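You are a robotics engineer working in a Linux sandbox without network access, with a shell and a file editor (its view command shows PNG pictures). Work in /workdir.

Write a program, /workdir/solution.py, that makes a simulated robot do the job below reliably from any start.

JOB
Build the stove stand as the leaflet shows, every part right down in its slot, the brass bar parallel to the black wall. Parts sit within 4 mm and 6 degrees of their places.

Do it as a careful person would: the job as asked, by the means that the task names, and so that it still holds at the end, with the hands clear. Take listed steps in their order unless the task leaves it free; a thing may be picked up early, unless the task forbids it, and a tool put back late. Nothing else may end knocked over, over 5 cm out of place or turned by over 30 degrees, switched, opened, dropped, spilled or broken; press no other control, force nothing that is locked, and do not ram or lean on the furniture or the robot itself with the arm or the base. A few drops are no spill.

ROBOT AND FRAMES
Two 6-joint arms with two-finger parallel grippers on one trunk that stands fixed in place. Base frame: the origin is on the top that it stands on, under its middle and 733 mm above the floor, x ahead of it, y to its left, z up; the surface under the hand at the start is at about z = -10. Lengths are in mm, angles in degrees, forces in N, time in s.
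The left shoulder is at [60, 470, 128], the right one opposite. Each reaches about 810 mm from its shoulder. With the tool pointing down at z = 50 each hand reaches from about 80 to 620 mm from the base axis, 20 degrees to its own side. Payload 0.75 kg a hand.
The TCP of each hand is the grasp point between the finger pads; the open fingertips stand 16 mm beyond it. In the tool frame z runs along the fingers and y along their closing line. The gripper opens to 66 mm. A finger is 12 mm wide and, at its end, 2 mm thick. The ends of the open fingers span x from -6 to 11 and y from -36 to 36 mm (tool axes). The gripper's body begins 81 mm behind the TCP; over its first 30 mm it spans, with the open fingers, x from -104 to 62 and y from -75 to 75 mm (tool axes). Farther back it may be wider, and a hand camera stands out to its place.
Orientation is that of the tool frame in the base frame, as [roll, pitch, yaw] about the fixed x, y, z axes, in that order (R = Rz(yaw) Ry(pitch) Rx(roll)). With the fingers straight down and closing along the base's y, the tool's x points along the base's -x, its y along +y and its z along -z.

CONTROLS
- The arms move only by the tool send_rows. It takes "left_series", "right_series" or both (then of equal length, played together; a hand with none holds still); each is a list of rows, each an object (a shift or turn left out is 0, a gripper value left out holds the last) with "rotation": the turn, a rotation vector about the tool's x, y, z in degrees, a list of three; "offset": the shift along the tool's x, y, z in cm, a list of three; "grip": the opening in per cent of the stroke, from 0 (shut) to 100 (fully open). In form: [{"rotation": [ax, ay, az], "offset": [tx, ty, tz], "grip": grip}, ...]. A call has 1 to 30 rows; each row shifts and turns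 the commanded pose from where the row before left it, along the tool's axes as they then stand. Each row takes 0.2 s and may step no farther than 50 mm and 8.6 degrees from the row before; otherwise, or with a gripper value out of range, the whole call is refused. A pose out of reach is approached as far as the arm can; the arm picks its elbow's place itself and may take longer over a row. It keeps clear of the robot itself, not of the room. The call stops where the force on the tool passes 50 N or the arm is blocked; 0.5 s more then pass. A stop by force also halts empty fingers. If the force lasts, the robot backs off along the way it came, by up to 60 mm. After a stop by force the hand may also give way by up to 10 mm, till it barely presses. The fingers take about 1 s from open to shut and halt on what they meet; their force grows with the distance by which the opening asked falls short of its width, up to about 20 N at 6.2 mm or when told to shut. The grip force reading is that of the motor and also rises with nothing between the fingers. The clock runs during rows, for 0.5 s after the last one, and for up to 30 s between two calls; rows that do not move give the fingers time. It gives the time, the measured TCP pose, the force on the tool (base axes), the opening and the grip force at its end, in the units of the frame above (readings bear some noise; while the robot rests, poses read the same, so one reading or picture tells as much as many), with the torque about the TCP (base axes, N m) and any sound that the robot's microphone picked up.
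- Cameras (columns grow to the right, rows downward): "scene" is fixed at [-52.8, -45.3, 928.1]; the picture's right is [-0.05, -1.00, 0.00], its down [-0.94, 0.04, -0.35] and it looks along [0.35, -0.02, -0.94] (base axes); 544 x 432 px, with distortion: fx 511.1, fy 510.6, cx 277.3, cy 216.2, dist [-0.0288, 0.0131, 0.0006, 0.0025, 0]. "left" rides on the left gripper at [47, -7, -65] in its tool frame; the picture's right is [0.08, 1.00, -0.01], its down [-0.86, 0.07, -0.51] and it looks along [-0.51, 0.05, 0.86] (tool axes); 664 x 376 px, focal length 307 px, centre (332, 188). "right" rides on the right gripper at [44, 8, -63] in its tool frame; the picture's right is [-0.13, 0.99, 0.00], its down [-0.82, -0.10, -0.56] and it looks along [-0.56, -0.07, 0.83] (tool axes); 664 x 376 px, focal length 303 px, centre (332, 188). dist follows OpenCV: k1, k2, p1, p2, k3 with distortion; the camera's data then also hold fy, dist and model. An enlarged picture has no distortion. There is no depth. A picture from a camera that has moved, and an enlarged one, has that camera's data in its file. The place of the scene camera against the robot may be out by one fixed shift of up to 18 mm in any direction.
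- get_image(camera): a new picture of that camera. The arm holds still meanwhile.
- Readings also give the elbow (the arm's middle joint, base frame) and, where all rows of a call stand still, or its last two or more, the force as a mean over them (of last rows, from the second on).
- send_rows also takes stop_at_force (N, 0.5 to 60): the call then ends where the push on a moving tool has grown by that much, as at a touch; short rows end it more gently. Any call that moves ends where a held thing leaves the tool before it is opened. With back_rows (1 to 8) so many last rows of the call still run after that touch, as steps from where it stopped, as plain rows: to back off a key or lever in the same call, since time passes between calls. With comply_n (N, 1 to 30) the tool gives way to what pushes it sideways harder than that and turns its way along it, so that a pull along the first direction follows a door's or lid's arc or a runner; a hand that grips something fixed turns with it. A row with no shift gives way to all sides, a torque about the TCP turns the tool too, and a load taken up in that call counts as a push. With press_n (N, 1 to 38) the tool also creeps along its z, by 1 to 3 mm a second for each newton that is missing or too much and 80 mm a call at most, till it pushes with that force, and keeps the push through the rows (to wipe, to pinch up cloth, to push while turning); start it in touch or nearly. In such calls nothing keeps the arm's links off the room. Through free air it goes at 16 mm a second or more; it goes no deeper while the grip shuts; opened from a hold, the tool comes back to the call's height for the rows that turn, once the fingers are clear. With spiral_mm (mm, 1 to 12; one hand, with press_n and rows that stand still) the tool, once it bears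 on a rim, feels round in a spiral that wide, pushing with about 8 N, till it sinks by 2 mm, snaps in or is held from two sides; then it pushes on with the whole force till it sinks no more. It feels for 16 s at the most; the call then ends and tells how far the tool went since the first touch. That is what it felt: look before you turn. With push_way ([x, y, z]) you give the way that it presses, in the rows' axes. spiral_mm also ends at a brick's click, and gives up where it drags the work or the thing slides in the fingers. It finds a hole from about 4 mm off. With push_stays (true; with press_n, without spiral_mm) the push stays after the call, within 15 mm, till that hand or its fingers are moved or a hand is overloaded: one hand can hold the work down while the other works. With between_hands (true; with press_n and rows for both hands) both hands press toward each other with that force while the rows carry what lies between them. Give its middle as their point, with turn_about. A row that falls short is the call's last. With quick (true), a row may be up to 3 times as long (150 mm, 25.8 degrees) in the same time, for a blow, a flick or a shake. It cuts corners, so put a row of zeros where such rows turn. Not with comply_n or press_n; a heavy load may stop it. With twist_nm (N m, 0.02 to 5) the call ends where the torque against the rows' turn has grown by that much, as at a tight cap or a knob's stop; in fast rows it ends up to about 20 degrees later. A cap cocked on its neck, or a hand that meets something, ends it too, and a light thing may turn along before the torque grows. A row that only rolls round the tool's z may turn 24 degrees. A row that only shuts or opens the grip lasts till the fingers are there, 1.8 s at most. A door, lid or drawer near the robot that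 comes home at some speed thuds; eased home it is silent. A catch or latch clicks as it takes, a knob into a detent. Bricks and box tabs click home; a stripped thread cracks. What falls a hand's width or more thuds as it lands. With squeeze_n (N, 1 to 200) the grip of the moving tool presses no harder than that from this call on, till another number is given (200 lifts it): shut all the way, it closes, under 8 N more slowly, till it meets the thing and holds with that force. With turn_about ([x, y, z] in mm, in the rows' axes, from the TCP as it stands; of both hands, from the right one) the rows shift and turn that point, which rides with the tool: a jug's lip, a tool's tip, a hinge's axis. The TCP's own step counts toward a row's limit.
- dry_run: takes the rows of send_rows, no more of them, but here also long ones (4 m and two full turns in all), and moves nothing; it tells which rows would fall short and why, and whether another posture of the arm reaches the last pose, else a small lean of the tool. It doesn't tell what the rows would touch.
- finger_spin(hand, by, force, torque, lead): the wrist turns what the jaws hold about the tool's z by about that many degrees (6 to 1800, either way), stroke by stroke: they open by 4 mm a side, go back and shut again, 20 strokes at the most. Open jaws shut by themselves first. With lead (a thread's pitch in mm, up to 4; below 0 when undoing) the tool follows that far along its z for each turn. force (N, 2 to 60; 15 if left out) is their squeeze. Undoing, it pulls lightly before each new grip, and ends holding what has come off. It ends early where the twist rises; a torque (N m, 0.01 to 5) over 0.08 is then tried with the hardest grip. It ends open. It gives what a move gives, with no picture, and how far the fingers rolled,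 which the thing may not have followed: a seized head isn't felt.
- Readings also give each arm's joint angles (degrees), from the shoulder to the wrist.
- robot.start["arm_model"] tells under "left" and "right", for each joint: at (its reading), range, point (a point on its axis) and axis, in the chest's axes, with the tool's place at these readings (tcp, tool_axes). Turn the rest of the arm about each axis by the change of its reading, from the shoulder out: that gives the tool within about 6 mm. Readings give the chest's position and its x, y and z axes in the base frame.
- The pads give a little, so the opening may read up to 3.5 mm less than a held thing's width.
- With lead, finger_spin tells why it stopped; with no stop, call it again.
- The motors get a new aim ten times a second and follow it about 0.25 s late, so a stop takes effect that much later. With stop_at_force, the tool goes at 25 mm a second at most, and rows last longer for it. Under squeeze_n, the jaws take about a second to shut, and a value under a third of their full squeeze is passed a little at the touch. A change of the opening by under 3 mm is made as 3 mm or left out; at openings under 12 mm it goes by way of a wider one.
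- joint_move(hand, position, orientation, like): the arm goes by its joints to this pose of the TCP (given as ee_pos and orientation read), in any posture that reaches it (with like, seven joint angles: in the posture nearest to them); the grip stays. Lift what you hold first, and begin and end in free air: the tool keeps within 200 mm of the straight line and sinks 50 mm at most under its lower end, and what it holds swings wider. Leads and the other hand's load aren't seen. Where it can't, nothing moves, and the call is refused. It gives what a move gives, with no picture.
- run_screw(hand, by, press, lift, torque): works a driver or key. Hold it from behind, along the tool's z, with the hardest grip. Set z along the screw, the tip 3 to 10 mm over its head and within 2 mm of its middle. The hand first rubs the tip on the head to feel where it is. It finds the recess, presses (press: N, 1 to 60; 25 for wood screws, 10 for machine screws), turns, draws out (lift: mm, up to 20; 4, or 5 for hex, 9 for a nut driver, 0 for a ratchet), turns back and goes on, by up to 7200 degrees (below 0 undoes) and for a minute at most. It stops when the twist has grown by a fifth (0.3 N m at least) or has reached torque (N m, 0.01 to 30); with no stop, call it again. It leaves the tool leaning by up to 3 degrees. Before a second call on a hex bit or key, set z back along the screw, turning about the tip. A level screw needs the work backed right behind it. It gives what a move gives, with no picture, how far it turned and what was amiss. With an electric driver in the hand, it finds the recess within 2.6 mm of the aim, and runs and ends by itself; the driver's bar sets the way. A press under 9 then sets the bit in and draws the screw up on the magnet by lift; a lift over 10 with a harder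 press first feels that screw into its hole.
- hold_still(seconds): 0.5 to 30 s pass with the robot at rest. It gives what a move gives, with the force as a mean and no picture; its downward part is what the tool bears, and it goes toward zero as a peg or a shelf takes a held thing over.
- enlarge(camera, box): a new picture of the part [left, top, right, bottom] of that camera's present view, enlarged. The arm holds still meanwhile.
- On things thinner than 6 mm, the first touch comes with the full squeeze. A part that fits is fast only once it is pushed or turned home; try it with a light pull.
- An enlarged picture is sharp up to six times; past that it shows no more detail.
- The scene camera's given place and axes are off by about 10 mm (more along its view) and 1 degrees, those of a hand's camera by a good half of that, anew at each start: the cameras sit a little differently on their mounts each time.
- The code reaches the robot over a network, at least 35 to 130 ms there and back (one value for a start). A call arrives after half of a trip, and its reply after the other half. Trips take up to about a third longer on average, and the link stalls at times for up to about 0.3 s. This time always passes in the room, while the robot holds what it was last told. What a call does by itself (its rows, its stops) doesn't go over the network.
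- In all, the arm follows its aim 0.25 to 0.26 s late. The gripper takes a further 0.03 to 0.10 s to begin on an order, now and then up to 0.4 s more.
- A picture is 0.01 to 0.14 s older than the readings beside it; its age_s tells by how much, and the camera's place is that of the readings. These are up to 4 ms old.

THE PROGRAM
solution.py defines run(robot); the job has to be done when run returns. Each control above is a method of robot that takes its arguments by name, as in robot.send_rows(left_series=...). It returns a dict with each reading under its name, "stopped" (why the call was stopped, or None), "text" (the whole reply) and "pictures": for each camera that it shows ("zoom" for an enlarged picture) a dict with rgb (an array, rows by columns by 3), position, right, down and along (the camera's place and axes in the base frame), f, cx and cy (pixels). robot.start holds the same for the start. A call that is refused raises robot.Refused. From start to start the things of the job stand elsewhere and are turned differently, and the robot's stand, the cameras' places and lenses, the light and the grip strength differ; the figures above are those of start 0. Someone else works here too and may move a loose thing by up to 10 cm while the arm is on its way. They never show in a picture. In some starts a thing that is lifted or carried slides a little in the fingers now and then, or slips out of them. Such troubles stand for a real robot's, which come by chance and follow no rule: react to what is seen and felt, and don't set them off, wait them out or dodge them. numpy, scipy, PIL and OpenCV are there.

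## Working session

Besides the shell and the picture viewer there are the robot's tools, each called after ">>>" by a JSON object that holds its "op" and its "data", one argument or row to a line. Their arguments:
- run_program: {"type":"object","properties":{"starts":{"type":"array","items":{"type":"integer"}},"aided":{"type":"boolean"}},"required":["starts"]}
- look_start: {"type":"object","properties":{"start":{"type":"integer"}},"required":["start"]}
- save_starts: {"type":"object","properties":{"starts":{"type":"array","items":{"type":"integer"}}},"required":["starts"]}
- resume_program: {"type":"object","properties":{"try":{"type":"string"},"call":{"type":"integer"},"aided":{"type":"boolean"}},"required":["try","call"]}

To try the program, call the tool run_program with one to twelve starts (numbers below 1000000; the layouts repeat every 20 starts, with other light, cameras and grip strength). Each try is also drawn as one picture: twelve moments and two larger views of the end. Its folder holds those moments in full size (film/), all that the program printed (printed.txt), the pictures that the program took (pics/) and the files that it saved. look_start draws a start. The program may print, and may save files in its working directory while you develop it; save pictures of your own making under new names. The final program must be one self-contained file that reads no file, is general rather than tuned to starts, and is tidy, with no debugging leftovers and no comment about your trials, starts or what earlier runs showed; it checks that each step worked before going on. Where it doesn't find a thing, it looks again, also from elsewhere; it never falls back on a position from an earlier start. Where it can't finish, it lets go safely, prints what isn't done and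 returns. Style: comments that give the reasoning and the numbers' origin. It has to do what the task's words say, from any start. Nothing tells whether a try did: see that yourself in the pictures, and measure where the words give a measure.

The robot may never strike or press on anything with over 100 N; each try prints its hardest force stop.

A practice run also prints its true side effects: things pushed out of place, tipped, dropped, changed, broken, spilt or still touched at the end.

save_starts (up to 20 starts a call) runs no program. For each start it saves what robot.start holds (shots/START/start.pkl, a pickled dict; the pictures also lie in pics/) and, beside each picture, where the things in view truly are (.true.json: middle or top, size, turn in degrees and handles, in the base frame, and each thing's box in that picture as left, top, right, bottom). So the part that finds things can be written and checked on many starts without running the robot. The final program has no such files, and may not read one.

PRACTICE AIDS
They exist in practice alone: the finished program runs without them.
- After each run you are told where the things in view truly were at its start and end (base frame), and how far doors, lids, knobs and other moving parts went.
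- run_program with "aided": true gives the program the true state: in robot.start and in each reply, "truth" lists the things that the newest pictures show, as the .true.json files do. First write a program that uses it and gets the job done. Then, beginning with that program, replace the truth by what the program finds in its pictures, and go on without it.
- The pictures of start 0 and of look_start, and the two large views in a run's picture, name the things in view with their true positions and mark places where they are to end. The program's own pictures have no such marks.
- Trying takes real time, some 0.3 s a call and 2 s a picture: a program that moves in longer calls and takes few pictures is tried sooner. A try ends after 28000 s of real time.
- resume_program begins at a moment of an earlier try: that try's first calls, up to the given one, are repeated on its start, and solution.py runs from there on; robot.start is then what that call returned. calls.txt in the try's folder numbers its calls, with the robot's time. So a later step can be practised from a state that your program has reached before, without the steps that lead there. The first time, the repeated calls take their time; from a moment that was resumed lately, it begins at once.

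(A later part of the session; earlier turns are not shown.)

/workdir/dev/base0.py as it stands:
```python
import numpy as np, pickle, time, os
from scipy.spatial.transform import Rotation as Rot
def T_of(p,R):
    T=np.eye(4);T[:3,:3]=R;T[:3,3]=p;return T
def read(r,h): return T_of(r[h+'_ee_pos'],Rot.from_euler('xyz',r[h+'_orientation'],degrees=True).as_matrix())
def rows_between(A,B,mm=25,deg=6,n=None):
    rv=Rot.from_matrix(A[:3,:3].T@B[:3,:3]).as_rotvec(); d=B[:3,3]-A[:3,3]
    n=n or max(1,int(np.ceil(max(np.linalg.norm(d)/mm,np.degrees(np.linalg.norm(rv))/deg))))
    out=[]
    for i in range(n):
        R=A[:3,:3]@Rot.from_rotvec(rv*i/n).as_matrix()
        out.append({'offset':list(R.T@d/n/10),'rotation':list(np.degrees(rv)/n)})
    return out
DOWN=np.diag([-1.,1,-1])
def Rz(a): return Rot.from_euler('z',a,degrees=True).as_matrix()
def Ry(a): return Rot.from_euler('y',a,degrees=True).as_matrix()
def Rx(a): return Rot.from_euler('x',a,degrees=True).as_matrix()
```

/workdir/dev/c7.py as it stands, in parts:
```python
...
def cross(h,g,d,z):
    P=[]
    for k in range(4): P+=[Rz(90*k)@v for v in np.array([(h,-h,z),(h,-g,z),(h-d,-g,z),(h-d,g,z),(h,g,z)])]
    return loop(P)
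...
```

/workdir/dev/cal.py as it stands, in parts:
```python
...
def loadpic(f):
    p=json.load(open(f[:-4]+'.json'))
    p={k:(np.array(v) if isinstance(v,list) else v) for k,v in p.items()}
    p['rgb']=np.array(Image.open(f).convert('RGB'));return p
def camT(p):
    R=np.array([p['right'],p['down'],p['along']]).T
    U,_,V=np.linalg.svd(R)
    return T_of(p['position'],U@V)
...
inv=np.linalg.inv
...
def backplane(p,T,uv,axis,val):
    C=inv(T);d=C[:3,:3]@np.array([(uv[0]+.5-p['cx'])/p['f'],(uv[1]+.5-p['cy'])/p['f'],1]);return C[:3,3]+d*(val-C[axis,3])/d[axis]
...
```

View /workdir/pics/a.png

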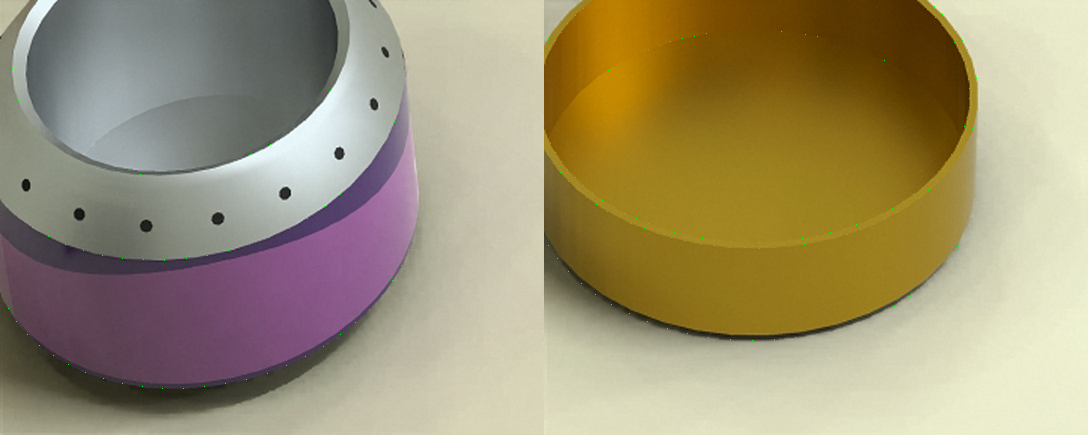

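```bash
cd /workdir
mkdir -p src && cat > src/a_geom.py <<'E'
"""Builds the stove stand: dish, burner, posts, red walls, black wall, brass bar, steel bar.

The fits leave about half a millimetre, while the arms are read millimetres and degrees off. So
everything is measured against the work itself, by fitting the parts' edges to the pictures of the
two hand cameras: one hand carries a part while the other watches from the side.

Lengths are in mm. A pose is a 4 x 4 matrix; a twist is a shift followed by a rotation vector.
"""
from functools import cached_property
from itertools import product

import cv2
import numpy as np
from numpy.linalg import inv, norm
from scipy.optimize import least_squares
from scipy.spatial import ConvexHull
from scipy.spatial.transform import Rotation

DEG = np.pi / 180
X, Y, Z = np.eye(3)


# ---------------------------------------------------------------- geometry

def pose(position=(0, 0, 0), axes=np.eye(3)):
    T = np.eye(4)
    T[:3, :3], T[:3, 3] = axes, position
    return T


def shift(x=0, y=0, z=0):
    return pose((x, y, z))


def twist(v):
    return pose(v[:3], cv2.Rodrigues(np.array(v[3:], float))[0])


def untwist(T):
    return np.r_[T[:3, 3], Rotation.from_matrix(T[:3, :3]).as_rotvec()]


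def turn(axis, angle):
    return twist(np.concatenate([(0, 0, 0), axis * angle]))


def about(point, T):
    """The motion T with its centre of rotation at a point."""
    return pose(point) @ T @ pose(-np.asarray(point))


def apply(T, points):
    return points @ T[:3, :3].T + T[:3, 3]


def blend(A, B, share):
    """The pose that lies a share of the straight way from A to B."""
    return A @ twist(share * untwist(inv(A) @ B))


def yaw_of(T):
    return np.arctan2(T[1, 0], T[0, 0])


def unit(v):
    return v / (norm(v, axis=-1, keepdims=True) + 1e-12)


def spread(x, y, z, roll, pitch, yaw):
    """Standard deviations of a pose along and about its own axes, from mm and degrees."""
    return np.array([x, y, z, roll * DEG, pitch * DEG, yaw * DEG])


def rectangle(half_x, half_y, z, x=0, y=0):
    signs = [(-1, -1), (1, -1), (1, 1), (-1, 1), (-1, -1)]
    return np.array([(x + i * half_x, y + j * half_y, z) for i, j in signs], float)


def circle(radius, z, sides=60):
    angles = np.linspace(0, 2 * np.pi, sides + 1)
    return np.c_[radius * np.cos(angles), radius * np.sin(angles), np.full(sides + 1, z)]


def solid(*outlines):
    """The convex hull of some outlines, as planes (a, b, c, d) that are negative inside."""
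    return np.unique(ConvexHull(np.vstack(outlines)).equations.round(6), axis=0)


def block(half_x, half_y, bottom, top, x=0, y=0):
    return solid(rectangle(half_x, half_y, bottom, x, y), rectangle(half_x, half_y, top, x, y))


def clearance(points, solids):
    """About how far the nearest of the points stays from the solids; negative inside."""
    return min((points @ s[:, :3].T + s[:, 3]).max(axis=1).min() for s in solids)


def hidden(points, eye, solids):
    """Which points have a solid between them and the eye."""
    result = np.zeros(len(points), bool)
    for planes in solids:
        # Solids count as 0.1 mm smaller, so that an edge isn't hidden by the face that it lies on.
        near = points @ planes[:, :3].T + planes[:, 3] + 0.1
        slope = eye @ planes[:, :3].T + planes[:, 3] + 0.1 - near
        crossing = -near / np.where(slope == 0, 1e-9, slope)
        enters = np.where(slope < 0, crossing, 0).max(axis=1)
        leaves = np.where(slope >= 0, crossing, 1).min(axis=1)
        result |= enters < leaves
    return result


class Shape:
    """Points along a thing's edges, the edges' directions there, and its bulk as convex solids."""

    def __init__(self, points=(), directions=(), solids=()):
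        self.points = np.reshape(points, (-1, 3))
        self.directions = np.reshape(directions, (-1, 3))
        self.solids = list(solids)

    @classmethod
    def drawn(cls, lines, solids, step):
        points, directions = [], []
        for line in lines:
            for a, b in zip(line[:-1], line[1:]):
                count = max(1, round(norm(b - a) / step))
                points += [a + (b - a) * (i + 0.5) / count for i in range(count)]
                directions += [unit(b - a)] * count
        return cls(points, directions, solids)

    def at(self, T):
        back = inv(T)
        return Shape(apply(T, self.points), self.directions @ T[:3, :3].T,
                     [s @ back for s in self.solids])

    def scaled(self, factor):
        return Shape(self.points * factor, self.directions,
                     [s * (1, 1, 1, factor) for s in self.solids])

    def __add__(self, other):
        return Shape(np.vstack([self.points, other.points]),
                     np.vstack([self.directions, other.directions]), self.solids + other.solids)


# ---------------------------------------------------------------- the kit

# The proportions are measured in enlarged pictures, for a foot 150 wide. The kit's size varies
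# as a whole and is found at run time. Each thing's origin is the middle of its underside.
FOOT_TOP = 24
SOCKET_OFFSET = 52
SOCKET_FLOOR = 6
RECESS_FLOOR = 19
DISH_RADIUS, DISH_HEIGHT, DISH_FLOOR = 29, 16, 2
BURNER_RADIUS, BURNER_HEIGHT = 26.5, 36
POST_HALF, POST_HEIGHT = 9, 93
WALL_HALF, WALL_HEIGHT, NOTCH_DEPTH = 47, 70, 12
BAR_HALF, BAR_HEIGHT = 64, 22
PLATE_HALF = 1.25
POST_SLOTS = (-75, -25, 25, 75)
PLATE_SLOTS = (-95, -57, -19, 19, 57, 95)
CORNERS = list(product((-1, 1), repeat=2))


def foot_shape():
    sockets = [rectangle(9.4, 9.4, FOOT_TOP, i * SOCKET_OFFSET, j * SOCKET_OFFSET)
               for i, j in CORNERS]
    return (Shape.drawn([rectangle(74.9, 74.9, FOOT_TOP), circle(30, FOOT_TOP)],
                        [block(75, 75, 0, FOOT_TOP)], 4)
            + Shape.drawn(sockets, [], 2))


def holder_shape(half_x, half_y, height):
    top = rectangle(half_x, half_y, height)
    uprights = [np.array([p, p * (1, 1, 0)]) for p in top[:4]]
    return Shape.drawn([top, top * (1, 1, 0), *uprights], [block(half_x, half_y, 0, height)], 4)


def dish_shape():
    lines = [circle(DISH_RADIUS, DISH_HEIGHT), circle(DISH_RADIUS - 1, DISH_HEIGHT),
             circle(DISH_RADIUS, 0)]
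    return Shape.drawn(lines, [solid(lines[0], lines[2])], 3)


def burner_shape():
    lines = [circle(20.5, BURNER_HEIGHT), circle(BURNER_RADIUS, 28), circle(BURNER_RADIUS, 5)]
    return Shape.drawn(lines, [solid(*(line[::2] for line in lines))], 3)


def post_shape():
    """A square bar with a groove 3.7 wide and 5 deep down each side."""
    h, lip, core = POST_HALF, 1.85, POST_HALF - 5
    side = np.array([(h, -h, 0), (h, -lip, 0), (core, -lip, 0), (core, lip, 0), (h, lip, 0),
                     (h, h, 0)])
    up = Z * POST_HEIGHT
    lines = [side, side + up] + [np.array([p, p + up]) for p in side[[0, 1, 4]]]
    solids = [block((h - lip) / 2, (h - lip) / 2, 0, POST_HEIGHT, i * (h + lip) / 2,
                    j * (h + lip) / 2) for i, j in CORNERS]
    return Shape.drawn([apply(turn(Z, k * 90 * DEG), line) for k in range(4) for line in lines],
                       solids + [block(core, core, 0, POST_HEIGHT)], 2)


def plate_shape(half_profile, half_length, height):
    """A plate along x, from the right half of its outline as (x, z)."""
    half = np.array([(x, PLATE_HALF, z) for x, z in half_profile])
    lines = [half * (i, j, 1) for i, j in CORNERS]
    lines += [np.array([(i * half_length, y, z) for y in (-PLATE_HALF, PLATE_HALF)])
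              for i in (-1, 1) for z in (0, height)]
    return Shape.drawn(lines, [block(half_length, PLATE_HALF, 0, height)], 1.6)


def wall_shape(port):
    h = WALL_HEIGHT
    under = [(24, 0)] if port else [(0, 0)]
    notch = [(4.9, h), (1.9, h - 3), (1.9, h - NOTCH_DEPTH), (0, h - NOTCH_DEPTH)]
    return plate_shape(under + [(WALL_HALF, 0), (WALL_HALF, h)] + notch, WALL_HALF, h)


def bar_shape(lap_on_top):
    """A bar with four teeth at each end of its top, and a lap half way through its middle."""
    h = BAR_HEIGHT
    teeth = [p for x in (56, 46, 36, 26) for p in ((x + 3, h), (x, h - 2), (x - 3, h))]
    rest = [(BAR_HALF, 0), (BAR_HALF, h)] + teeth
    if lap_on_top:
        profile = [(0, 0)] + rest + [(3.9, h), (1.8, h - 2), (1.8, h / 2), (0, h / 2)]
    else:
        profile = [(0, h / 2), (1.8, h / 2), (1.8, 2), (3.9, 0)] + rest + [(0, h)]
    return plate_shape(profile, BAR_HALF, h)


SHAPES = {
    "foot": foot_shape(),
    "post holder": holder_shape(105, 30, 22),
    "plate holder": holder_shape(115, 75, 20),
    "dish": dish_shape(),
    "burner": burner_shape(),
    "post": post_shape(),
    "red wall": wall_shape(port=False),
    "black wall": wall_shape(port=True),
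    "brass bar": bar_shape(lap_on_top=True),
    "steel bar": bar_shape(lap_on_top=False),
}


# ---------------------------------------------------------------- the gripper

STROKE = 66
FINGERTIP = np.array([2.5, 0, 16])      # middle of the fingers' ends in the tool frame
DOWN = turn(Y, np.pi)                   # fingers straight down, camera towards the base's -x


def finger_shape(gap, margin=0.0):
    """The two wedges as the hand's own camera sees them; the slopes are fitted to its pictures."""
    lines, solids = [], []
    for side in (-1, 1):
        mirror = np.array([1, side, 1])
        near, far = np.array([(7.5, gap / 2 - 0.13, 16), (-2.45, gap / 2 - 0.13, 16)])
        outer = near + 1.67 * Y
        lines += [np.array(line) * mirror for line in (
            (near, far), (outer, outer + 14 * np.array([0.2, 0.44, -1])),
            (far, far + 22 * np.array([-0.36, 0.1, -1])))]
        tip = rectangle(5 + margin, 0.9 + margin, 16 + margin, 2.5, gap / 2 + 0.8)
        root = rectangle(32 + margin, 22 + margin, -81, -5, gap / 2 + 22)
        solids.append(solid(tip * mirror, root * mirror))
    return Shape.drawn(lines, solids, 1)


def gripper_body():
    """The finger rails across y, the bracket along x, and the camera below the bracket's end."""
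    boxes = [(30, 75, -120, -81, 0), (88, 28, -160, -81, -26), (16, 20, -81, -55, 50)]
    lines = [rectangle(x, y, z, middle) for x, y, *ends, middle in boxes for z in ends]
    return Shape.drawn(lines, [block(*box) for box in boxes], 12)


GRIPPER_BODY = gripper_body()


E
cat > src/b_vision.py <<'E'
# ---------------------------------------------------------------- fitting shapes to pictures

BINS = 8        # classes of edge direction, 22.5 degrees each


def direction_bin(normals):
    return np.round(np.arctan2(normals[..., 1], normals[..., 0]) / np.pi * BINS).astype(int) % BINS


def colour_gradient(image):
    """Per pixel, the slope (levels per px) of the colour channel that changes most."""
    dx = cv2.Sobel(image, cv2.CV_32F, 1, 0, scale=1 / 8)
    dy = cv2.Sobel(image, cv2.CV_32F, 0, 1, scale=1 / 8)
    channel = (dx * dx + dy * dy).argmax(axis=2)[..., None]
    return [np.take_along_axis(d, channel, 2)[..., 0] for d in (dx, dy)]


def edge_distances(dx, dy, threshold):
    """For each class of direction, each pixel's distance to the nearest edge running that way."""
    gain = 100
    edges = cv2.Canny((dx * gain).astype(np.int16), (dy * gain).astype(np.int16),
                      threshold * gain, 1.7 * threshold * gain, L2gradient=True)
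    rows, columns = np.nonzero(edges)
    classes = np.arctan2(dy[rows, columns], dx[rows, columns]) / np.pi * BINS
    maps = []
    for k in range(BINS):
        chosen = abs((classes - k + BINS / 2) % BINS - BINS / 2) < 1
        blank = np.ones(edges.shape, np.uint8)
        blank[rows[chosen], columns[chosen]] = 0
        maps.append(cv2.distanceTransform(blank, cv2.DIST_L2, 3))
    return np.minimum(maps, 1000)


class View:
    """One picture, with its camera's pose in whichever frame is being worked in."""

    def __init__(self, picture, camera, fingers):
        self.rgb = np.asarray(picture["rgb"])
        self.size = np.array(self.rgb.shape[1::-1])
        self.f = picture["f"]
        # cx and cy count from the picture's corner, array indices from the first pixel's middle.
        self.centre = np.array([picture["cx"], picture["cy"]]) - 0.5
        self.camera = camera
        self.fingers = fingers      # solids in the camera's frame

    @cached_property
    def image(self):
        return cv2.GaussianBlur(self.rgb.astype(np.float32), (0, 0), 0.8)

    @cached_property
    def gradient(self):
        return colour_gradient(self.image)

    @cached_property
    def threshold(self):
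        """The weakest slope that counts as an edge. Most pixels show nothing but the grain."""
        return max(1.0, 2.6 * float(np.percentile(np.hypot(*self.gradient)[::3, ::3], 40)))

    @cached_property
    def distances(self):
        return edge_distances(*self.gradient, self.threshold)

    def project(self, points):
        local = apply(inv(self.camera), points)
        return self.centre + self.f * local[..., :2] / np.maximum(local[..., 2:], 5)

    def shows(self, points, solids=()):
        pixels = self.project(points)
        shown = np.all((pixels > 3) & (pixels < self.size - 4), axis=1)
        shown[shown] = ~hidden(apply(inv(self.camera), points[shown]), np.zeros(3), self.fingers)
        shown[shown] = ~hidden(points[shown], self.camera[:3, 3], solids)
        return shown

    def sample(self, pixels):
        pixels = np.asarray(pixels, np.float32)
        return cv2.remap(self.image, pixels[..., 0], pixels[..., 1], cv2.INTER_LINEAR,
                         borderMode=cv2.BORDER_REPLICATE)

    def linearise(self, T, points, directions):
        """The edge points' pixels, their normals, and how the pixels follow a twist of T."""
        pixels = self.project(apply(T, points))
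        along = unit(self.project(apply(T, points + 0.01 * directions)) - pixels)
        flow = np.stack([(self.project(apply(T @ twist(1e-4 * e), points)) - pixels) / 1e-4
                         for e in np.eye(6)], axis=2)
        return pixels, along[:, ::-1] * (1, -1), flow

    def edge_offsets(self, pixels, normals, reach):
        """How far along each normal the picture has an edge, to a fraction of a pixel, or inf."""
        steps = np.arange(-reach - 1.5, reach + 1.6, 0.5)
        line = pixels[:, None] + steps[:, None] * normals[:, None]
        along = (normals[:, ::-1] * (1, -1))[:, None]
        profile = np.mean([self.sample(line + k * along) for k in (-1.5, 0, 1.5)], axis=0)
        slope = abs(profile[:, 4:] - profile[:, :-4]).max(axis=2) / 2
        before, here, after = slope[:, :-2], slope[:, 1:-1], slope[:, 2:]
        steps = steps[3:-3]
        peaks = (here >= before) & (here > after) & (here > 0.8 * self.threshold)
        merit = peaks * here * np.exp(-(steps / reach) ** 2)
        best = np.arange(len(pixels)), merit.argmax(axis=1)
        bend = np.minimum(before[best] - 2 * here[best] + after[best], -1e-6)
        offsets = steps[best[1]] + 0.25 * (before[best] - after[best]) / bend
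        return np.where(peaks[best], offsets, np.inf)


class Fit:
    """The pose near a guess at which a shape's edges lie best on the edges in some views.

    sigma is the guess's spread and cover holds the solids that may be in the way. Afterwards,
    support is the share of the visible edge points that the pictures bear out, count is the
    number of those points, and error is the spread that is left.
    """

    def __init__(self, shape, guess, sigma, views, cover=(), trials=1500):
        self.shape, self.guess, self.sigma = shape, guess, sigma
        self.views, self.cover = views, list(cover)
        self.pose, self.support, self.count, self.error = guess, 0.0, 0, sigma
        self.search(trials)
        self.refine()

    def visible(self, most):
        """For each view, up to so many of the edge points that it shows, with their directions."""
        placed = self.shape.at(self.pose)
        for view in self.views:
            shown = np.flatnonzero(view.shows(placed.points, placed.solids + self.cover))
            if len(shown) >= 8:
                shown = shown[np.linspace(0, len(shown) - 1, min(most, len(shown))).astype(int)]
                yield view, self.shape.points[shown], self.shape.directions[shown]

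    def search(self, trials):
        """Breeds random poses from coarse to fine; a local fit would stick on a parallel edge."""
        seen = list(self.visible(150 // len(self.views) + 20))
        if not seen or not trials:
            return
        linear = [view.linearise(self.guess, points, ways) for view, points, ways in seen]
        flow = np.vstack([f for *_, f in linear]) * self.sigma
        moments, axes = np.linalg.eigh(np.einsum("nki,nkj->ij", flow, flow) / len(flow))
        pixels_per_sigma = np.sqrt(np.maximum(moments, 1e-9))
        tolerance = max(1.5, 0.6 * pixels_per_sigma[-1])
        random = np.random.default_rng(0)
        tries = random.normal(size=(trials, 6)) * 1.2
        tries[0] = 0
        while True:
            twists = tries * self.sigma
            turns = Rotation.from_rotvec(twists[:, 3:]).as_matrix().transpose(0, 2, 1)
            hits = []
            for (view, points, _), (_, normals, _) in zip(seen, linear):
                pixels = view.project(apply(self.guess, points @ turns + twists[:, None, :3]))
                pixels = np.clip(pixels + 0.5, 0, view.size - 1).astype(int)
                gaps = view.distances[direction_bin(normals), pixels[..., 1], pixels[..., 0]]
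                hits.append(np.maximum(0, 1 - gaps / (1.5 * tolerance)))
            merit = np.hstack(hits).mean(axis=1) - 0.002 * (tries ** 2).sum(axis=1)
            parents = tries[np.argsort(-merit)[:trials // 60]]
            if tolerance <= 1.0:
                break
            tolerance = max(1.0, 0.65 * tolerance)
            steps = random.normal(size=(len(parents), 24, 6))
            steps *= np.minimum(0.6, 0.7 * tolerance / pixels_per_sigma)
            tries = np.vstack([parents, (parents[:, None] + steps @ axes.T).reshape(-1, 6)])
        self.pose = self.guess @ twist(parents[0] * self.sigma)

    def refine(self):
        """Robust Gauss-Newton steps on the distances to the edges, held by the guess."""
        seen = list(self.visible(500))
        if not seen:
            return
        for reach in (4, 3, 3, 2, 2, 2):
            slopes, offsets = [], []
            for view, points, directions in seen:
                pixels, normals, flow = view.linearise(self.pose, points, directions)
                slopes.append(np.einsum("nk,nki->ni", normals, flow))
                offsets.append(view.edge_offsets(pixels, normals, reach))
            slopes, offsets = np.vstack(slopes), np.concatenate(offsets)
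            found = np.isfinite(offsets)
            slopes, offsets, step = slopes[found], offsets[found], np.zeros(6)
            pull = untwist(inv(self.guess) @ self.pose) / self.sigma ** 2
            for _ in range(3):
                weighted = slopes.T / (1 + ((offsets - slopes @ step) / (reach / 4)) ** 2)
                information = weighted @ slopes + np.diag(self.sigma ** -2.0)
                step = np.linalg.solve(information, weighted @ offsets - pull)
            self.pose = self.pose @ twist(step)
        self.count = int((abs(offsets - slopes @ step) < 1.2).sum())
        self.support = self.count / len(found)
        self.error = np.sqrt(np.diag(inv(information)))


E
cat > src/c_arm.py <<'E'
# ---------------------------------------------------------------- the arms

class Trouble(Exception):
    """A step didn't work."""


class Arm:
    """One arm with its camera.

    Joint angles are counted alike for both arms: swing, the upper arm's lean from upright, the
    elbow's bend, and the wrist's roll, bend and roll. A "true" pose is one with the calibration
    of the joints applied; the motors' readings and aims are without it.
    """

    def __init__(self, robot, side, readings):
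        self.robot, self.side, self.readings = robot, side, readings
        model = robot.start["arm_model"][side]
        shoulder, elbow, wrist = np.array(model["point"])[[1, 3, 5]]
        self.shoulder = shoulder + robot.start["chest position"]
        self.links = norm([elbow - shoulder, wrist - elbow, model["tcp"] - wrist], axis=1)
        self.outward = np.sign(self.shoulder[1])
        self.calibration = np.zeros(10)     # six joint offsets and the sag of joints 2 to 5
        self.aim = self.read()              # the commanded pose, which the robot doesn't report
        self.lead = np.zeros(6)             # by how much each joint's aim must exceed its goal
        picture = robot.start["pictures"][side]
        axes = Rotation.from_matrix(np.c_[picture["right"], picture["down"], picture["along"]])
        self.mount = inv(self.read()) @ pose(picture["position"], axes.as_matrix())
        self.lens = View(picture, np.eye(4), [])

    # ---- kinematics

    def forward(self, q):
        upper, fore, hand = self.links
        out = upper * np.sin(q[1]) + fore * np.sin(q[1] + q[2])
        up = upper * np.cos(q[1]) + fore * np.cos(q[1] + q[2])
        return (pose(self.shoulder) @ turn(Z, q[0]) @ shift(out, 0, up) @ turn(Y, q[1] + q[2])
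                @ turn(Z, q[3]) @ turn(Y, q[4]) @ turn(Z, q[5]) @ shift(z=hand))

    def wrist(self, T):
        """The way from the shoulder to the wrist."""
        return T[:3, 3] - self.links[2] * T[:3, 2] - self.shoulder

    def inverse(self, T):
        upper, fore, _ = self.links
        x, y, z = self.wrist(T)
        cosine = (x * x + y * y + z * z - upper ** 2 - fore ** 2) / (2 * upper * fore)
        bend = np.arccos(np.clip(cosine, -1, 1))
        lean = (np.arctan2(np.hypot(x, y), z)
                - np.arctan2(fore * np.sin(bend), upper + fore * np.cos(bend)))
        swing = np.arctan2(y, x)
        R = turn(Y, -lean - bend) @ turn(Z, -swing) @ T
        return np.array([swing, lean, bend, np.arctan2(R[1, 2], R[0, 2]),
                         np.arccos(np.clip(R[2, 2], -1, 1)), np.arctan2(R[2, 1], -R[2, 0])])

    @staticmethod
    def joint_error(q, calibration):
        """True minus read joint angles: an offset, and a sag that grows with the weight's lever."""
        fore = q[1] + q[2]
        hand = np.cos(fore) * np.cos(q[3]) * np.sin(q[4]) + np.sin(fore) * np.cos(q[4])
        levers = [0, (np.sin(q[1]) + np.sin(fore)) / 2, np.sin(fore) + 0.3 * hand,
                  -np.sin(fore) * np.sin(q[3]) * np.sin(q[4]), hand, 0]
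        return calibration[:6] + np.r_[0, calibration[6:], 0] * levers

    def motors(self, T):
        """The joint readings at which the tool truly is at T."""
        q = self.inverse(T)
        rough = q - self.joint_error(q, self.calibration)
        return q - self.joint_error(rough, self.calibration)

    def strain(self, T):
        """How close a true pose comes to the arm's limits: 0 is easy, over 1 is out of reach."""
        if norm(self.wrist(T)) > self.links[:2].sum() - 6:
            return 1 + norm(self.wrist(T)) - self.links[:2].sum() + 6
        _, lean, bend, roll, nod, spin = self.motors(T) / DEG
        # Each joint's angle, where it gets uncomfortable, and its limit less a few degrees.
        ranges = [(lean, 68, 78), (bend, 45, 16), (bend, 135, 152), (nod, 35, 15), (nod, 112, 122),
                  (abs(roll), 70, 110), (abs(spin), 160, 170)]
        return max(0, *((angle - easy) / (limit - easy) for angle, easy, limit in ranges))

    def within_reach(self, T, pivot=None):
        """T, leant outward about a point as far as it takes for the wrist to get there."""
        pivot = T[:3, 3] if pivot is None else pivot
        axis = unit(np.cross(pivot - self.shoulder, Z))
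        leant = [about(pivot, turn(axis, angle * DEG)) @ T for angle in range(0, 61, 3)]
        return next((U for U in leant if self.strain(U) < 0.9), None) if any(
            self.strain(U) < 0.9 for U in leant) else min(leant, key=self.strain)

    # ---- readings

    def read(self):
        axes = Rotation.from_euler("xyz", self.readings[self.side + "_orientation"], degrees=True)
        return pose(self.readings[self.side + "_ee_pos"], axes.as_matrix())

    def joints(self):
        return self.inverse(self.read())

    def tool(self):
        q = self.joints()
        return self.forward(q + self.joint_error(q, self.calibration))

    def gap(self):
        return self.readings[self.side + "_finger_gap"]

    def look(self, points=None, margin=0.0):
        """A picture of all that the camera sees, or enlarged on some points (base frame)."""
        camera = self.tool() @ self.mount
        size = self.lens.size
        middle, share = size / 2, 1.0
        if points is not None:
            local = apply(inv(camera), points)
            pixels = self.lens.project(np.vstack([local - margin * (X + Y),
                                                  local + margin * (X + Y)]))
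            low, high = np.clip([pixels.min(axis=0), pixels.max(axis=0)], 0, size)
            share = max(1 / 6, *((high - low) / size))      # no sharper beyond six times
            middle = np.clip((low + high) / 2, size * share / 2, size * (1 - share / 2))
        box = np.r_[middle - size * share / 2, middle + size * share / 2].round().astype(int)
        reply = self.robot.enlarge(camera=self.side, box=box.tolist())
        fingers = finger_shape(self.gap(), margin=0.6).at(inv(self.mount))
        return View(reply["pictures"]["zoom"], camera, fingers.solids)

    # ---- motion

    def send(self, rows, **options):
        reply = self.robot.send_rows(**{self.side + "_series": rows}, **options)
        self.readings.update(reply)
        return reply

    def rows(self, aims):
        steps = [untwist(inv(a) @ b) for a, b in zip([self.aim] + aims, aims)]
        return [{"offset": (s[:3] / 10).tolist(), "rotation": (s[3:] / DEG).tolist()}
                for s in steps]

    def follow(self, aims):
        """Sends one row per aim and two at rest, for the motors to catch up. False if stopped."""
        aims = aims + [aims[-1]] * 2
        for first in range(0, len(aims), 30):
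            batch = aims[first:first + 30]
            reply = self.send(self.rows(batch))
            self.aim = batch[-1]
            if reply["stopped"] or "short" in reply["text"]:
                self.aim, self.lead = self.read(), np.zeros(6)
                return False
        return True

    def aim_for(self, T):
        return self.forward(self.motors(T) + self.lead)

    @staticmethod
    def line(A, B, speed):
        """Aims along the straight way from A to B at a speed in mm/s; a row lasts 0.2 s."""
        way = untwist(inv(A) @ B)
        count = int(np.ceil(max(norm(way[:3]) / (0.2 * speed), norm(way[3:]) / (5 * DEG), 0.1)))
        return [blend(A, B, (i + 1) / count) for i in range(count)]

    def slide(self, T, speed=60):
        """Moves the tool straight to a true pose."""
        return self.follow(self.line(self.aim, self.aim_for(T), speed))

    def swing(self, *poses):
        """Moves through true poses joint by joint, which keeps to the joints' ranges."""
        knots = np.array([self.inverse(self.aim)] + [self.motors(T) + self.lead for T in poses])
        fine = np.vstack([knots[:1]] + [np.linspace(a, b, 13)[1:]
                                        for a, b in zip(knots, knots[1:])])
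        tools = [self.forward(q) for q in fine]
        steps = np.array([untwist(inv(a) @ b) for a, b in zip(tools, tools[1:])])
        # Eased in and out, the fastest row is 1.57 times the mean of 24 mm or 5 degrees.
        cost = np.maximum(norm(steps[:, :3], axis=1) / 24, norm(steps[:, 3:], axis=1) / (5 * DEG))
        done = np.r_[0, np.cumsum(cost + 1e-9)]
        shares = (1 - np.cos(np.linspace(0, np.pi, int(done[-1]) + 4)[1:])) / 2
        path = np.array([np.interp(shares * done[-1], done, joint) for joint in fine.T]).T
        return self.follow([self.forward(q) for q in path])

    def open_to(self, gap):
        self.send([{"grip": float(np.clip(100 * gap / STROKE, 0, 100))}, {}])


E
cat > dev/t1.py <<'E'
# offline check of the fitter on the hand pictures gathered so far
import pickle,time,sys
exec(''.join(open(f'/workdir/src/{n}.py').read() for n in('a_geom','b_vision','c_arm')))
np.set_printoptions(precision=2,suppress=True,linewidth=200)
L,R,st=pickle.load(open('/workdir/runs/006_start18/log.pkl','rb'))
class Rb: start=st
s=136.3/150;F=shift(297,5,7-12*s)@turn(Z,167*DEG)
for h,log in(('left',L),('right',R)):
    a=Arm(Rb,h,dict(st));print(a.links,a.joints()/DEG,abs(a.forward(a.joints())-a.read()).max())
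    v=View(log[1]['p'],a.mount,[]);fs=finger_shape(66);fs.solids=[]
    f=Fit(fs,np.eye(4),spread(5,5,5,.4,.4,.4),[v],trials=4000);print('fingers',untwist(f.pose)/spread(*[1]*6),f.support,f.error)
    a.mount=inv(f.pose)@a.mount
    for l in log:
        if l['tag']!='foot':continue
        t=time.time();v=View(l['p'],l['pose']@a.mount,finger_shape(66,.6).at(inv(a.mount)).solids)
        f=Fit(SHAPES['foot'].scaled(s),F,spread(12,12,12,3,3,3),[v],trials=3000)
        print(untwist(inv(F)@f.pose)/spread(*[1]*6),round(f.support,2),f.count,round(v.threshold,1),round(time.time()-t,2))
E
python3 dev/t1.py
```

```text
[305.93 300.   199.74] [-41.81  22.66  67.31   0.13  91.09 -41.61] 1.4210854715202004e-13
fingers [ 6.43 -1.43  1.02  0.07  0.17  0.3 ] 0.9897959183673469 [0.03 0.08 0.07 0.   0.   0.  ]
[-4.89 -5.13 -3.39 -1.77  1.52  2.59] 1.0 247 2.3 0.16
[-2.89 -7.88 -4.58 -2.73  0.79  2.5 ] 0.99 346 2.1 0.14
[-1.78 -4.21 -4.47 -2.85  0.74  1.99] 1.0 252 2.0 0.15
[-2.79 -2.38 -2.56 -1.96  1.03  2.19] 1.0 207 2.1 0.14
[-3.17 -1.76 -3.04 -1.95  1.1   2.27] 1.0 226 2.0 0.14
[-2.48 -1.38 -2.9  -1.92  1.06  2.25] 1.0 211 2.1 0.14
[-7.23 -3.29 -2.43 -2.08  1.9   2.32] 1.0 315 2.1 0.13
[-3.97  0.15 -1.09 -1.04  2.01  2.28] 1.0 217 2.0 0.14
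[-1.51  0.59 -1.98 -0.59  0.81  1.95] 1.0 243 2.1 0.14
[-8.26 -6.69 -3.77 -2.19  0.89  2.59] 1.0 352 2.3 0.12
[ -9.61 -10.72  -2.18  -1.99   1.06   2.55] 1.0 269 2.2 0.12
[-3.44 -4.53 -2.9  -2.05  0.98  2.36] 1.0 258 2.0 0.14
[ 0.81 -3.52 -4.77 -1.83 -0.22  1.76] 1.0 298 2.0 0.14
[-4.88 -5.12 -3.37 -1.76  1.5   2.57] 1.0 242 2.3 0.12
[305.85 300.02 199.73] [ 52.43  31.03  47.44  -0.02 102.52  52.22] 2.842170943040401e-14
fingers [ 0.43 -1.43 -9.08 -0.62 -0.03  0.31] 1.0 [0.04 0.08 0.07 0.   0.   0.  ]
[-1.56 -3.4  -2.1  -0.59  0.68 -1.02] 0.97 230 2.8 0.12
[-0.89 -2.54 -2.81  0.17  0.78 -1.31] 0.99 336 2.7 0.13
[-1.14 -1.08 -3.02  0.13  0.83 -1.35] 1.0 256 2.5 0.14
[-0.92 -1.35 -2.52 -0.44  0.74 -1.11] 1.0 207 2.6 0.14
[-0.34 -2.51 -2.32 -0.53  0.69 -0.98] 0.99 228 2.5 0.14
[ 0.37 -2.7  -2.27 -0.59  0.71 -1.12] 1.0 211 2.5 0.14
[-1.86 -3.71 -2.82 -0.78  1.23 -0.85] 0.93 295 2.6 0.13
[ 1.03 -3.   -2.73 -0.9   0.78 -0.62] 0.99 237 2.5 0.15
[ 2.49 -1.46 -1.95 -1.05  0.14 -0.61] 1.0 225 2.5 0.15
[-3.45 -4.56 -0.57 -0.8   0.96 -1.18] 0.99 349 2.7 0.12
[-4.   -1.93 -0.81 -0.75  0.57 -0.95] 0.89 239 2.7 0.15
[-0.97 -1.78 -2.29 -0.62  0.58 -1.13] 1.0 260 2.6 0.15
[ 0.14  0.07 -2.13 -0.18  0.02 -1.31] 0.99 267 2.5 0.17
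[-1.4  -3.33 -2.63 -0.64  0.93 -1.01] 0.97 227 2.8 0.15
```

```bash
cd /workdir/dev && python3 - <<'E'
from cal import *
np.set_printoptions(precision=0,suppress=True)
def bp(s,uv,ax,val):
    p=loadpic(f'../shots/{s}/pics/000_scene.png');return backplane(p,inv(camT(p)),uv,ax,val)
for s,uv in[(0,(251,384)),(6,(278,388)),(13,(263,359)),(9,(326,341)),(3,(246,350)),(4,(252,328))]:print(s,bp(s,uv,2,0))
print('s10',[bp(10,uv,2,0) for uv in[(112,318),(192,318)]],[bp(10,uv,1,0) for uv in[(150,270),(143,240),(30,0)]])
print('s15',[bp(15,uv,1,0) for uv in[(210,315),(205,300),(160,225),(147,170)]])
print('s12',[bp(12,uv,1,0) for uv in[(354,250),(362,205),(530,0)]])
print('plate',[bp(0,uv,2,0) for uv in[(442,284),(456,425),(57,300)]],[bp(2,uv,2,0) for uv in[(2,270),(78,318),(152,208),(100,172)]])
for s in range(0):pass
E
```

```text
0 [-15.  -2.   0.]
6 [ 9. 15.  0.]
13 [10. 18.  0.]
9 [-3. 21.  0.]
3 [ 9. 15.  0.]
4 [ -1. -11.   0.]
s10 [array([-32.,  43.,   0.]), array([ 52., -30.,   0.])] [array([11.,  0., 78.]), array([  6.,   0., 125.]), array([-86.,   0., 417.])]
s15 [array([ 97.,   0., -34.]), array([80.,  0., 61.]), array([-69.,   0., 504.]), array([-85.,   0., 710.])]
s12 [array([-11.,   0.,  28.]), array([ -6.,   0., 159.]), array([-132.,    0.,  551.])]
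plate [array([ 144., -360.,    0.]), array([ -96., -345.,    0.]), array([147., 347.,   0.])] [array([-149.,  582.,    0.]), array([-154.,  355.,    0.]), array([158., 357.,   0.]), array([176., 528.,   0.])]
```

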